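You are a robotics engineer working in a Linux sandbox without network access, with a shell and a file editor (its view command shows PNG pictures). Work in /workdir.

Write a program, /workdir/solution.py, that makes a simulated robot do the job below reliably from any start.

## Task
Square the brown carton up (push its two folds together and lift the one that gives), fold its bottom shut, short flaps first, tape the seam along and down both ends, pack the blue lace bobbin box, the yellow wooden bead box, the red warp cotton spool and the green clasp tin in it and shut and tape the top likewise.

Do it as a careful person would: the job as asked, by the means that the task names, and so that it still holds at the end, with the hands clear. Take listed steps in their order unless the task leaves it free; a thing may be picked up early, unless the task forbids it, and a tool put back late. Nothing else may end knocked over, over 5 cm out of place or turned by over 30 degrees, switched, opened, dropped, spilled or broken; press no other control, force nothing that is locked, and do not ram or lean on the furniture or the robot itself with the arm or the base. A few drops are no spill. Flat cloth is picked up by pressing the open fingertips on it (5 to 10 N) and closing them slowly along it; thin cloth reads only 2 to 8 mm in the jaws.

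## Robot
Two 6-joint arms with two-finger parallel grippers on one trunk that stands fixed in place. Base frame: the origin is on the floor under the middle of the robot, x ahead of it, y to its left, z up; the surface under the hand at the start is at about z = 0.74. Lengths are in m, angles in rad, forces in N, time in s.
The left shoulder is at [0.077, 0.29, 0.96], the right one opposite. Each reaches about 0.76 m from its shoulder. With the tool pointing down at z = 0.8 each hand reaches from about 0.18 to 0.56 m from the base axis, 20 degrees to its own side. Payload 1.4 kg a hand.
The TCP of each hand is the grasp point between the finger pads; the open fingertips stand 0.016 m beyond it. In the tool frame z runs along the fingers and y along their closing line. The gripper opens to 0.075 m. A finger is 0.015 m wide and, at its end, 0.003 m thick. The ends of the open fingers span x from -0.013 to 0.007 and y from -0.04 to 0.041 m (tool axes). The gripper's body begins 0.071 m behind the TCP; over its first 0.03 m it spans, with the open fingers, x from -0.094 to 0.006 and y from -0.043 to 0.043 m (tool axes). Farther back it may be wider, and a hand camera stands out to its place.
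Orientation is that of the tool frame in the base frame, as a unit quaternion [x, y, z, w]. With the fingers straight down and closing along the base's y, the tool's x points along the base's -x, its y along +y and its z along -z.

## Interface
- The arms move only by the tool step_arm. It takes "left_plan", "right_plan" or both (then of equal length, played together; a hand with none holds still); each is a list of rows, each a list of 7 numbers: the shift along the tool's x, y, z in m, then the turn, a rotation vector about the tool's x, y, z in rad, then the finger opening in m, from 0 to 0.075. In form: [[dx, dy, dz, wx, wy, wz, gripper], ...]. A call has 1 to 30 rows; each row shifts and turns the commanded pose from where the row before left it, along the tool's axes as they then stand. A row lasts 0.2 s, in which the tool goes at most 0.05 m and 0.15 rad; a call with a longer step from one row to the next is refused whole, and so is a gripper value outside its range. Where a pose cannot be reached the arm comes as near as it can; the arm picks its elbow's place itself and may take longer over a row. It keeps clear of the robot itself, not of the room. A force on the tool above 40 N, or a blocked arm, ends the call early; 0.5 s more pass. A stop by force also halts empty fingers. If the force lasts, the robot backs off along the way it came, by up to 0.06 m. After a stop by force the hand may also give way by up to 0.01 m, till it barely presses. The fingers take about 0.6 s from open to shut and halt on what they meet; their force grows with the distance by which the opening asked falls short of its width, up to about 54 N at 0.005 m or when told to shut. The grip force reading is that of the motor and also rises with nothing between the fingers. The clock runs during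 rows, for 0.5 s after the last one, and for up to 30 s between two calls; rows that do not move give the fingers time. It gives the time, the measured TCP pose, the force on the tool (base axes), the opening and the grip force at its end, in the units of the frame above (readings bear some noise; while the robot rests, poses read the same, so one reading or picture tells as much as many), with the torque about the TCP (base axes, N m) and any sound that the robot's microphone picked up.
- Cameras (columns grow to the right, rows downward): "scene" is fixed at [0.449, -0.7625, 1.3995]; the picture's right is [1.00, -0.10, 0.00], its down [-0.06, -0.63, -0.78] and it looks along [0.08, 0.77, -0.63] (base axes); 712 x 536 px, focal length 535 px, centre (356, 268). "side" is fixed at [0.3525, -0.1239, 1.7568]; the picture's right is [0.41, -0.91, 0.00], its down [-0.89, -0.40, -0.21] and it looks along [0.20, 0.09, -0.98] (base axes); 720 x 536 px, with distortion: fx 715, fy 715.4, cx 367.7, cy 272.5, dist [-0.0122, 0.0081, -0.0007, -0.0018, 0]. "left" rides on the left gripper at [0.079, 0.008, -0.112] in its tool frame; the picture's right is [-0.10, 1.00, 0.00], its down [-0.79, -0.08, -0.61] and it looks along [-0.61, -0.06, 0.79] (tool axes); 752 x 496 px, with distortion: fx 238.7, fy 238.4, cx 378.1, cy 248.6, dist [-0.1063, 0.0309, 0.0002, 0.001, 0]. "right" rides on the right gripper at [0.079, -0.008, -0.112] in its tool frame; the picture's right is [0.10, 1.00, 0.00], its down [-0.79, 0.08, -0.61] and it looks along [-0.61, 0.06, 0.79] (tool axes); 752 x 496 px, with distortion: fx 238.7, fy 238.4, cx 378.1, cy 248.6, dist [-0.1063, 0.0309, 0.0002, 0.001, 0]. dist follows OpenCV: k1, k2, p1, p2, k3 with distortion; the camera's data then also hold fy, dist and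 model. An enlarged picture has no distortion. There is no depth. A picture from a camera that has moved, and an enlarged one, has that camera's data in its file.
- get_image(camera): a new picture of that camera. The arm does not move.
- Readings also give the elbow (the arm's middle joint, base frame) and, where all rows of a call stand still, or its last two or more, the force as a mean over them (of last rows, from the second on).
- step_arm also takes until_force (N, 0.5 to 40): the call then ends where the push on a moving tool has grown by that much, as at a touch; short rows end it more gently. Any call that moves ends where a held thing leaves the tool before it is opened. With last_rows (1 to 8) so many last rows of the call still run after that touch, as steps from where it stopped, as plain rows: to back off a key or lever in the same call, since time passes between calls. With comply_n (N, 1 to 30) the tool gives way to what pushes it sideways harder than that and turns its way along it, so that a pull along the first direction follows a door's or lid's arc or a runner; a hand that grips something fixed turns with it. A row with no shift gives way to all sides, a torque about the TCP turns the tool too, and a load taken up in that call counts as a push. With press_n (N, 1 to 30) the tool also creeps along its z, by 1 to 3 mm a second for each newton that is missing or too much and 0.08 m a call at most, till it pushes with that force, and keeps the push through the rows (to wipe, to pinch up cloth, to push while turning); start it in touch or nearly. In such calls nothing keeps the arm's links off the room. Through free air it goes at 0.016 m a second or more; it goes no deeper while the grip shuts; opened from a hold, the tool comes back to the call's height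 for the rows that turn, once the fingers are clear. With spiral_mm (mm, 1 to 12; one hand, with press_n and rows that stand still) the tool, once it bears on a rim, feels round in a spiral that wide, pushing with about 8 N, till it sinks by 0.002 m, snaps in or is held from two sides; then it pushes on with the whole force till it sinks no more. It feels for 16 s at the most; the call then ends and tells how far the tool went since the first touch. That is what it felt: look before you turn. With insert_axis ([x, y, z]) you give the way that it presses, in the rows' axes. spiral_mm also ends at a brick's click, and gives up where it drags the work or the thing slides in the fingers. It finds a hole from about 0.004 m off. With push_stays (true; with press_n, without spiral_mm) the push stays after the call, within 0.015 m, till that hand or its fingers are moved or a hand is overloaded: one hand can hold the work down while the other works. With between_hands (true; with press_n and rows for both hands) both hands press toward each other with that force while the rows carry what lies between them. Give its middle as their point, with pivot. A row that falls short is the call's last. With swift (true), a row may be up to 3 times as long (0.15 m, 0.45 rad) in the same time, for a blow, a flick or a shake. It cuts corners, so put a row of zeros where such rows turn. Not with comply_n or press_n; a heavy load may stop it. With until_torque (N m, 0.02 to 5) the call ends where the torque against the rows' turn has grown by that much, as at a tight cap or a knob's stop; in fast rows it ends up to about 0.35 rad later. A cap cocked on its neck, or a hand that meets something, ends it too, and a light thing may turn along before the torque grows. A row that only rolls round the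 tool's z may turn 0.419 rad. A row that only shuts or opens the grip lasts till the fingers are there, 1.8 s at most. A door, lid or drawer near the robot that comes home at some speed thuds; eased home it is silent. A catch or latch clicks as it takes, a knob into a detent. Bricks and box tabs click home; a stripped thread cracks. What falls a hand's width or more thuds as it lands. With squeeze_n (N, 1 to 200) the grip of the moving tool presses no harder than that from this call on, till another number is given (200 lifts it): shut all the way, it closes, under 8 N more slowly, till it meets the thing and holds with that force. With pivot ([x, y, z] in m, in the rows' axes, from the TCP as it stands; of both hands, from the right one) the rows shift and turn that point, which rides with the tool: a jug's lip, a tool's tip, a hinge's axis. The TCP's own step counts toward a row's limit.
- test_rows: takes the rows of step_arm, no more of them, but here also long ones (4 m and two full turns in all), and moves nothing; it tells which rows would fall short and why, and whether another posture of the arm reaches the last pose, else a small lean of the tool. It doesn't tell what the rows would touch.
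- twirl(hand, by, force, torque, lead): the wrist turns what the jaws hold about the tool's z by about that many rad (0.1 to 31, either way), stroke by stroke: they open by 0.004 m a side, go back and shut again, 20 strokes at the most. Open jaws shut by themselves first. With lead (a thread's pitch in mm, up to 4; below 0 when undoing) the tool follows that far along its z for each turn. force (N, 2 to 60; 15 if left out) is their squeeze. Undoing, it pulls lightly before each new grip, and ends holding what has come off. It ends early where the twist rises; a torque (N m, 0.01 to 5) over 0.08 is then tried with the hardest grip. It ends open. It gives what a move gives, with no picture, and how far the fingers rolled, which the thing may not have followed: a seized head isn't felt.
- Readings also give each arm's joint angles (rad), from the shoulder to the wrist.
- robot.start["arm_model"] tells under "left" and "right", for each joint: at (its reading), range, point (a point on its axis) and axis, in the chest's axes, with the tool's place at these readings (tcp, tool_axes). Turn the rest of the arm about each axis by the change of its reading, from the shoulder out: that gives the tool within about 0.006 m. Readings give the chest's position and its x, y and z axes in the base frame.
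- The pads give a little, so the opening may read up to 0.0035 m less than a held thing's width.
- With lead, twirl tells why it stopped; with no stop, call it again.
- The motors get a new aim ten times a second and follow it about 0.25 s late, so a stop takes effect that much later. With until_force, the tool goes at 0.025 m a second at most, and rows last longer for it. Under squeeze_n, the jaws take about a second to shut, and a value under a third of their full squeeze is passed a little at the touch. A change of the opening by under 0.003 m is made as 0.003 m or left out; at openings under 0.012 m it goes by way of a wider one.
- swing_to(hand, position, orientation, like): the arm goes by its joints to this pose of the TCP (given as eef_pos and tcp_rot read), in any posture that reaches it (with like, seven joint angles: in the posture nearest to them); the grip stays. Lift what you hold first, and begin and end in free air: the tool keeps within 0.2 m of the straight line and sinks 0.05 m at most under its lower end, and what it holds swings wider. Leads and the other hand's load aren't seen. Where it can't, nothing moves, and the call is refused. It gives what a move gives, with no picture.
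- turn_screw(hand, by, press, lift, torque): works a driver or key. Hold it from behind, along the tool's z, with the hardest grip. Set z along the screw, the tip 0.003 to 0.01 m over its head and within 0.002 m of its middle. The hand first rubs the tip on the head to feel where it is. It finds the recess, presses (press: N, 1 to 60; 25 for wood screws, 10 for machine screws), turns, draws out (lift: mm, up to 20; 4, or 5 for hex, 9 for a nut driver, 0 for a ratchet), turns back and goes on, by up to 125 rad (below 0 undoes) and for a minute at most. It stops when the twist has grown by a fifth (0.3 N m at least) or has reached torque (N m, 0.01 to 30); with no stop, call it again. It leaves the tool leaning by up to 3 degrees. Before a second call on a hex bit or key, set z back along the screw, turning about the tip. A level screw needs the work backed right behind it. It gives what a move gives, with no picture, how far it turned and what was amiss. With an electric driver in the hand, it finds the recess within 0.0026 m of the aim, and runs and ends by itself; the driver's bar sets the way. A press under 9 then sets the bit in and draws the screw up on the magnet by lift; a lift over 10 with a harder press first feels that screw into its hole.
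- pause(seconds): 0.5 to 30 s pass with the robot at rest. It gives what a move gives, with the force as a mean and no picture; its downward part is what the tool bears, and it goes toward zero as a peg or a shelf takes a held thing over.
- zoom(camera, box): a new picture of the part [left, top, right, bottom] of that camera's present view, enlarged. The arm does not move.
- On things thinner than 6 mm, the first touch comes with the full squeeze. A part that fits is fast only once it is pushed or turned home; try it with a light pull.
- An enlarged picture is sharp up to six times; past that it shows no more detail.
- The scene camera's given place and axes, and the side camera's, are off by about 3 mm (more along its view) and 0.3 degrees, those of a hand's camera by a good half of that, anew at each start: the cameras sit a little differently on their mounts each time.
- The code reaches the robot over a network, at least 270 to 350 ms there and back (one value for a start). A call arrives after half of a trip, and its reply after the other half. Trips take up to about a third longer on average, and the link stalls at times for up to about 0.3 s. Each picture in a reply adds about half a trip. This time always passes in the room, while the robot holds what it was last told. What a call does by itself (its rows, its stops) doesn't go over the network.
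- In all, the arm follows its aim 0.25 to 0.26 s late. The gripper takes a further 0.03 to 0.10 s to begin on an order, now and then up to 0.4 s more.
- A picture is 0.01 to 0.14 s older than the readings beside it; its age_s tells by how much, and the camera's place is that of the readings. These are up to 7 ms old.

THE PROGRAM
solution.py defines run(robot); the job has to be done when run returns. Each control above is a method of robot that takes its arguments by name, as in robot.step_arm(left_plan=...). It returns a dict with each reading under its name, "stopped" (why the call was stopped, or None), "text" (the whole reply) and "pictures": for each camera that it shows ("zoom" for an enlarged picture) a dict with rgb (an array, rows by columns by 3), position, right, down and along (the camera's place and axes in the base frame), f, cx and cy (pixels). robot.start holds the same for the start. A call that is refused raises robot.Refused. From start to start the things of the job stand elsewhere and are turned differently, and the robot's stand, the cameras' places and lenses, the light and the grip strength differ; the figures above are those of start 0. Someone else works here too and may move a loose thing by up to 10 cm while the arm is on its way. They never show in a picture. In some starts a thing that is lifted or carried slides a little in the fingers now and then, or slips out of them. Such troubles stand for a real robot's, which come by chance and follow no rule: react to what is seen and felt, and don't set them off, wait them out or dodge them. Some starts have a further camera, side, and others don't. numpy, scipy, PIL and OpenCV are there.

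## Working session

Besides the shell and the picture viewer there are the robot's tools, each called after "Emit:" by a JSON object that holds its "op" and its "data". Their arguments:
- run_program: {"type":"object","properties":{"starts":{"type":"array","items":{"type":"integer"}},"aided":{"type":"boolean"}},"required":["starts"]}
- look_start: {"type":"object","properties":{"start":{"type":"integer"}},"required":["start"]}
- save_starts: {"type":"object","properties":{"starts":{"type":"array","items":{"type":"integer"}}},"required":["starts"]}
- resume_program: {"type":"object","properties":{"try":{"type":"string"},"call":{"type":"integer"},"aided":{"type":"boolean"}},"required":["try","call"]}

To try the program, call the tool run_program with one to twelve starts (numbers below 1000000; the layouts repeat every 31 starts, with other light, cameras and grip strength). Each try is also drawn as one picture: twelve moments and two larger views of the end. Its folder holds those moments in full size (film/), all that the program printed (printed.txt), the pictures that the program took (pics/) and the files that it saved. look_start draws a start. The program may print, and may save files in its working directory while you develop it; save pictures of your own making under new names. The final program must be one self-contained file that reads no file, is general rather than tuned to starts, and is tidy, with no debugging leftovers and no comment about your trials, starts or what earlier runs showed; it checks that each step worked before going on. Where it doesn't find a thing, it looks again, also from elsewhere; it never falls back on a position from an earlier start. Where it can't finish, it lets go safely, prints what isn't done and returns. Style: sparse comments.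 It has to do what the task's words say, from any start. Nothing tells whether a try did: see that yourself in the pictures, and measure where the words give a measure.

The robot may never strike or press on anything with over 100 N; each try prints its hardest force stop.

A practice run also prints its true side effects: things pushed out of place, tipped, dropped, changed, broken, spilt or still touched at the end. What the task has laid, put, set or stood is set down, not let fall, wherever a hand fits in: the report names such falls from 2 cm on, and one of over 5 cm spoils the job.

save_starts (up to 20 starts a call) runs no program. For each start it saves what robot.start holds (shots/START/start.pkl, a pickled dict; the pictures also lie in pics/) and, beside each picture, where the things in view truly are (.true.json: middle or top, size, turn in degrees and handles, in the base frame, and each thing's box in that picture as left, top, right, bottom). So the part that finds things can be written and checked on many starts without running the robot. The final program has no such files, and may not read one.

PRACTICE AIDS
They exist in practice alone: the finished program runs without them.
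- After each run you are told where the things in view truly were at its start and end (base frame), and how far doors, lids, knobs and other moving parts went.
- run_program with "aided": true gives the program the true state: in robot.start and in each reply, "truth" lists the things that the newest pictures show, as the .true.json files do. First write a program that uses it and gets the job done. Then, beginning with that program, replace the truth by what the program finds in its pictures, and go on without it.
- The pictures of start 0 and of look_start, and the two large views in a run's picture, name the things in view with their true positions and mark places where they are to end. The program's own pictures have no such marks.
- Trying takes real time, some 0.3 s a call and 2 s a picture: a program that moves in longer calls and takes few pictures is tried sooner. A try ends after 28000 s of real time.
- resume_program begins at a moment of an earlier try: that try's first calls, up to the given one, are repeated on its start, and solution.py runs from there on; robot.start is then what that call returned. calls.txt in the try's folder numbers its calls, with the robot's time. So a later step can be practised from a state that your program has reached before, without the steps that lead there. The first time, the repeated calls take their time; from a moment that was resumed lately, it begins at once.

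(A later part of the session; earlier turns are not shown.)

View /tmp/t1.png

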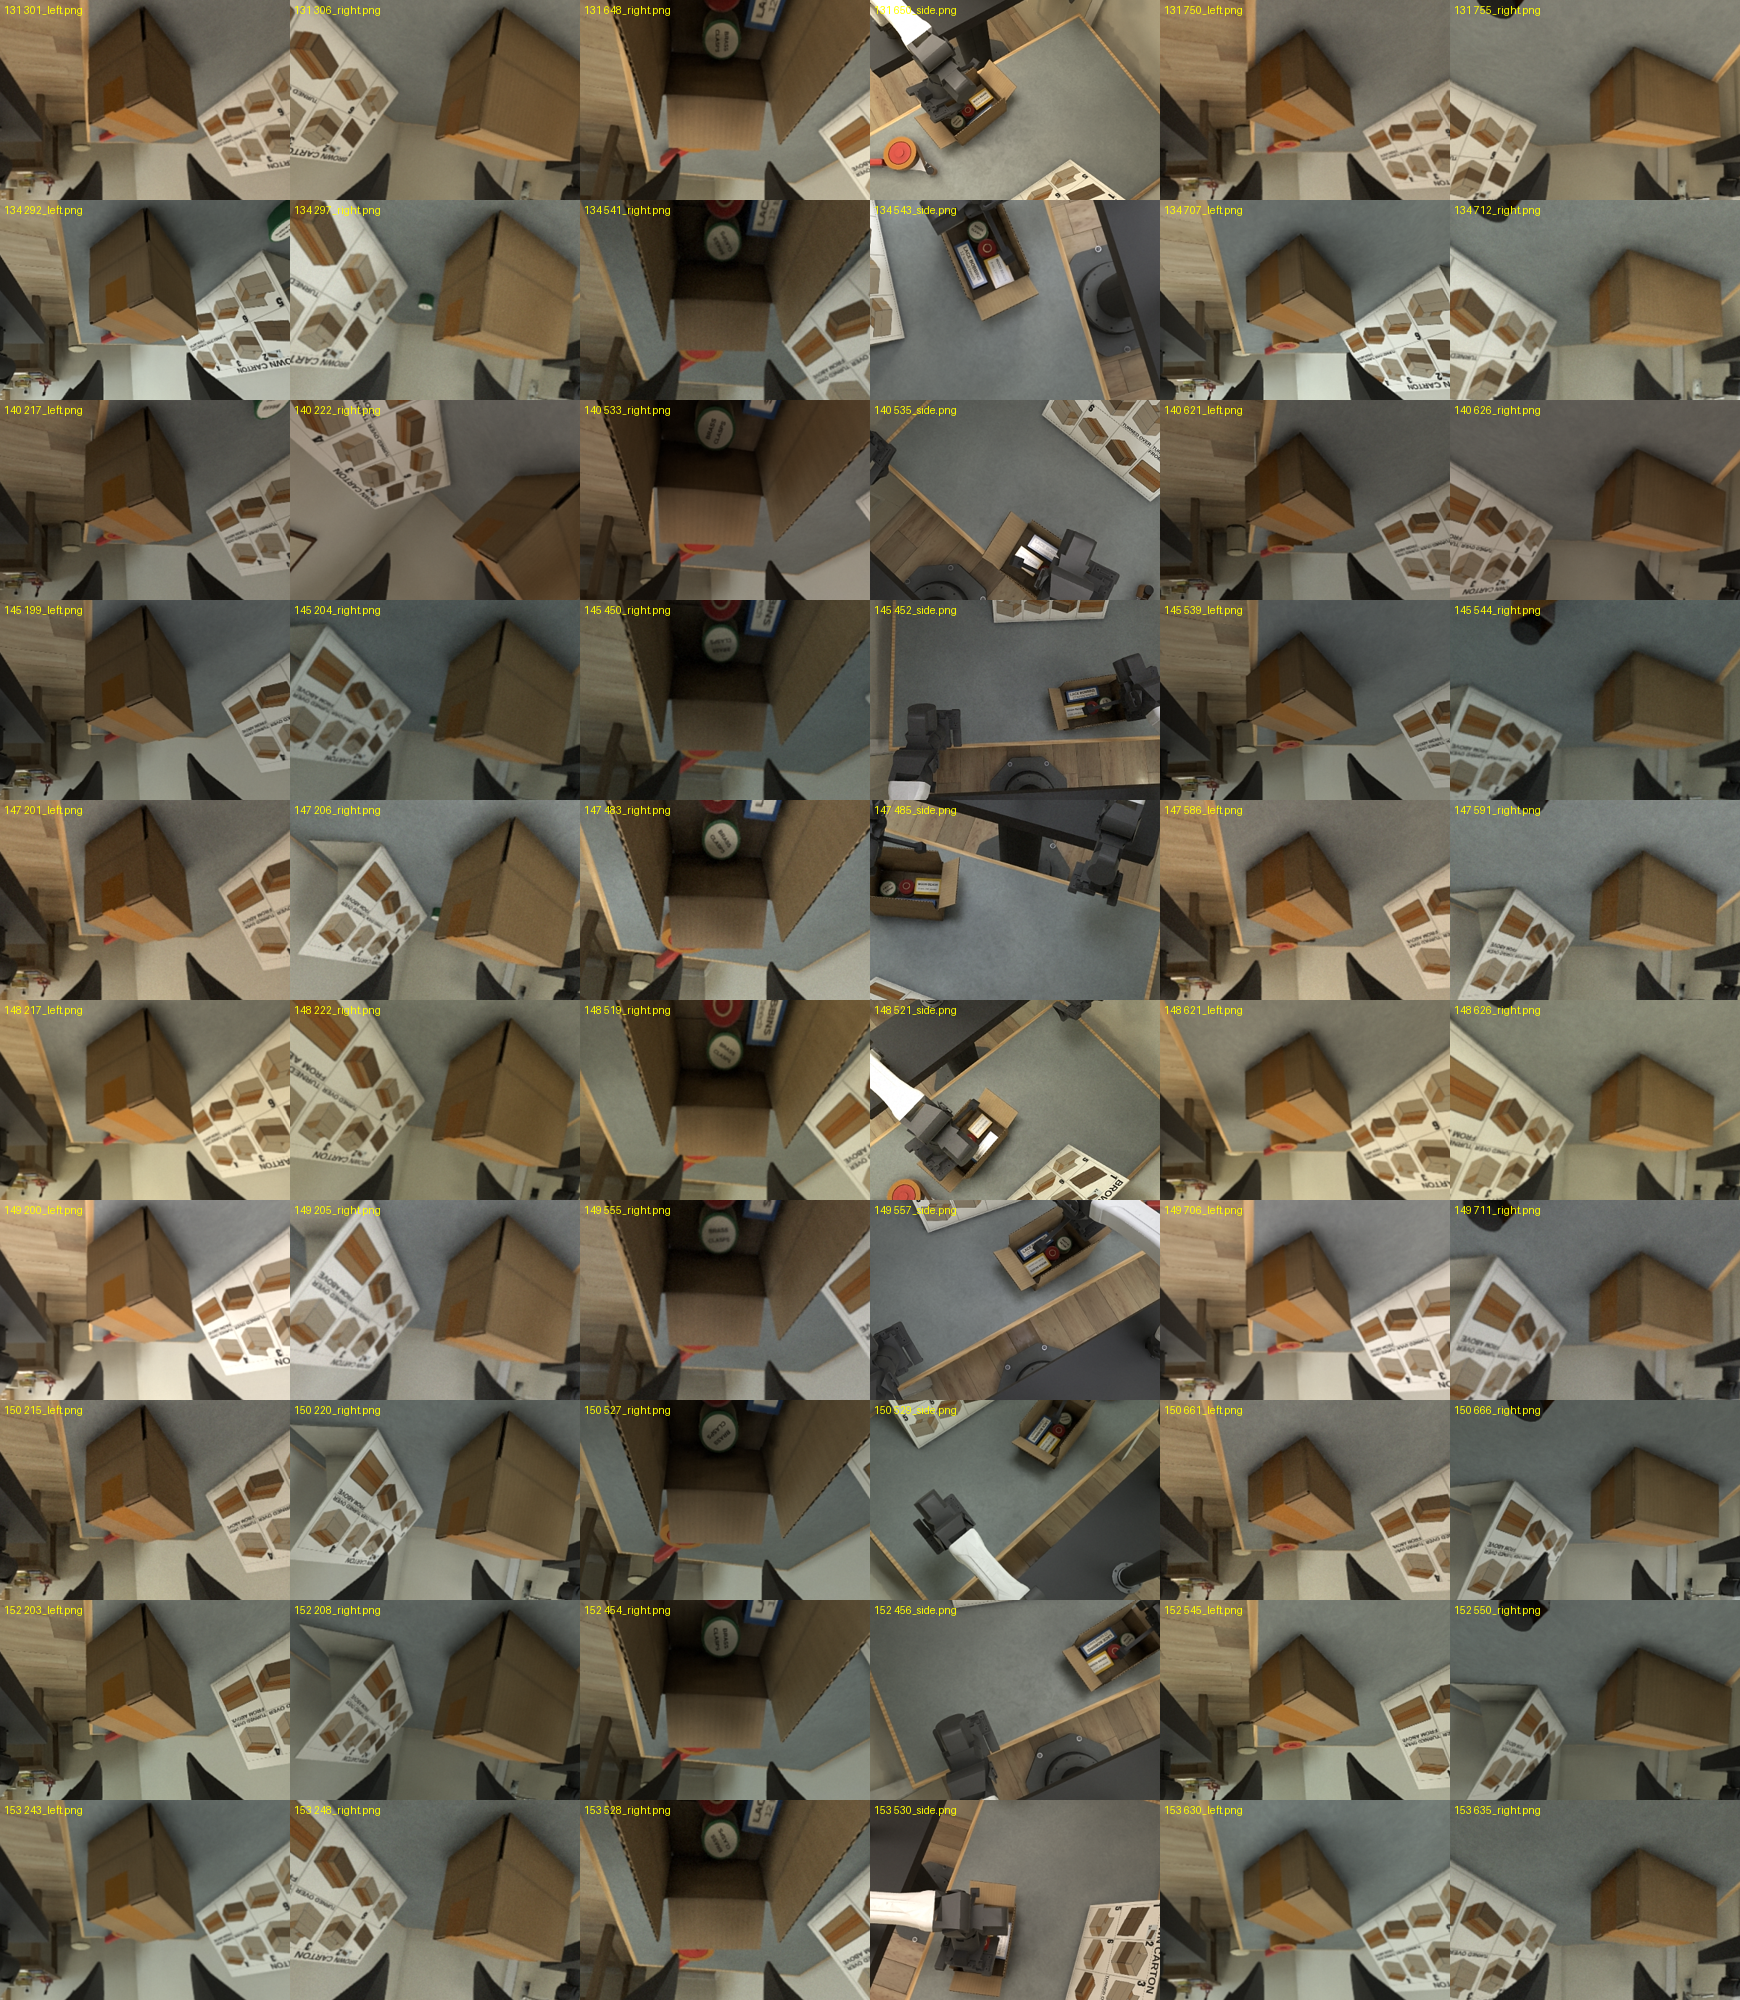

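View /tmp/t2.png

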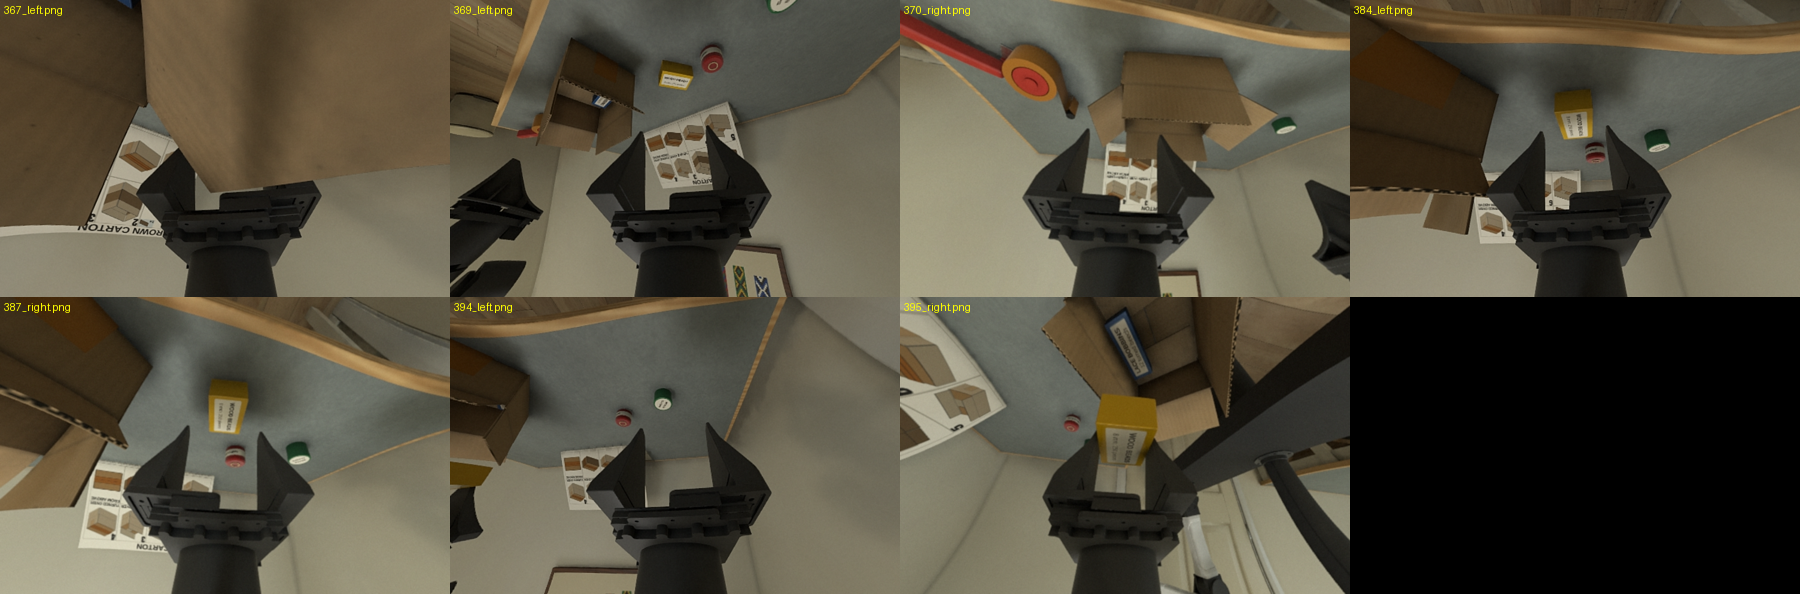

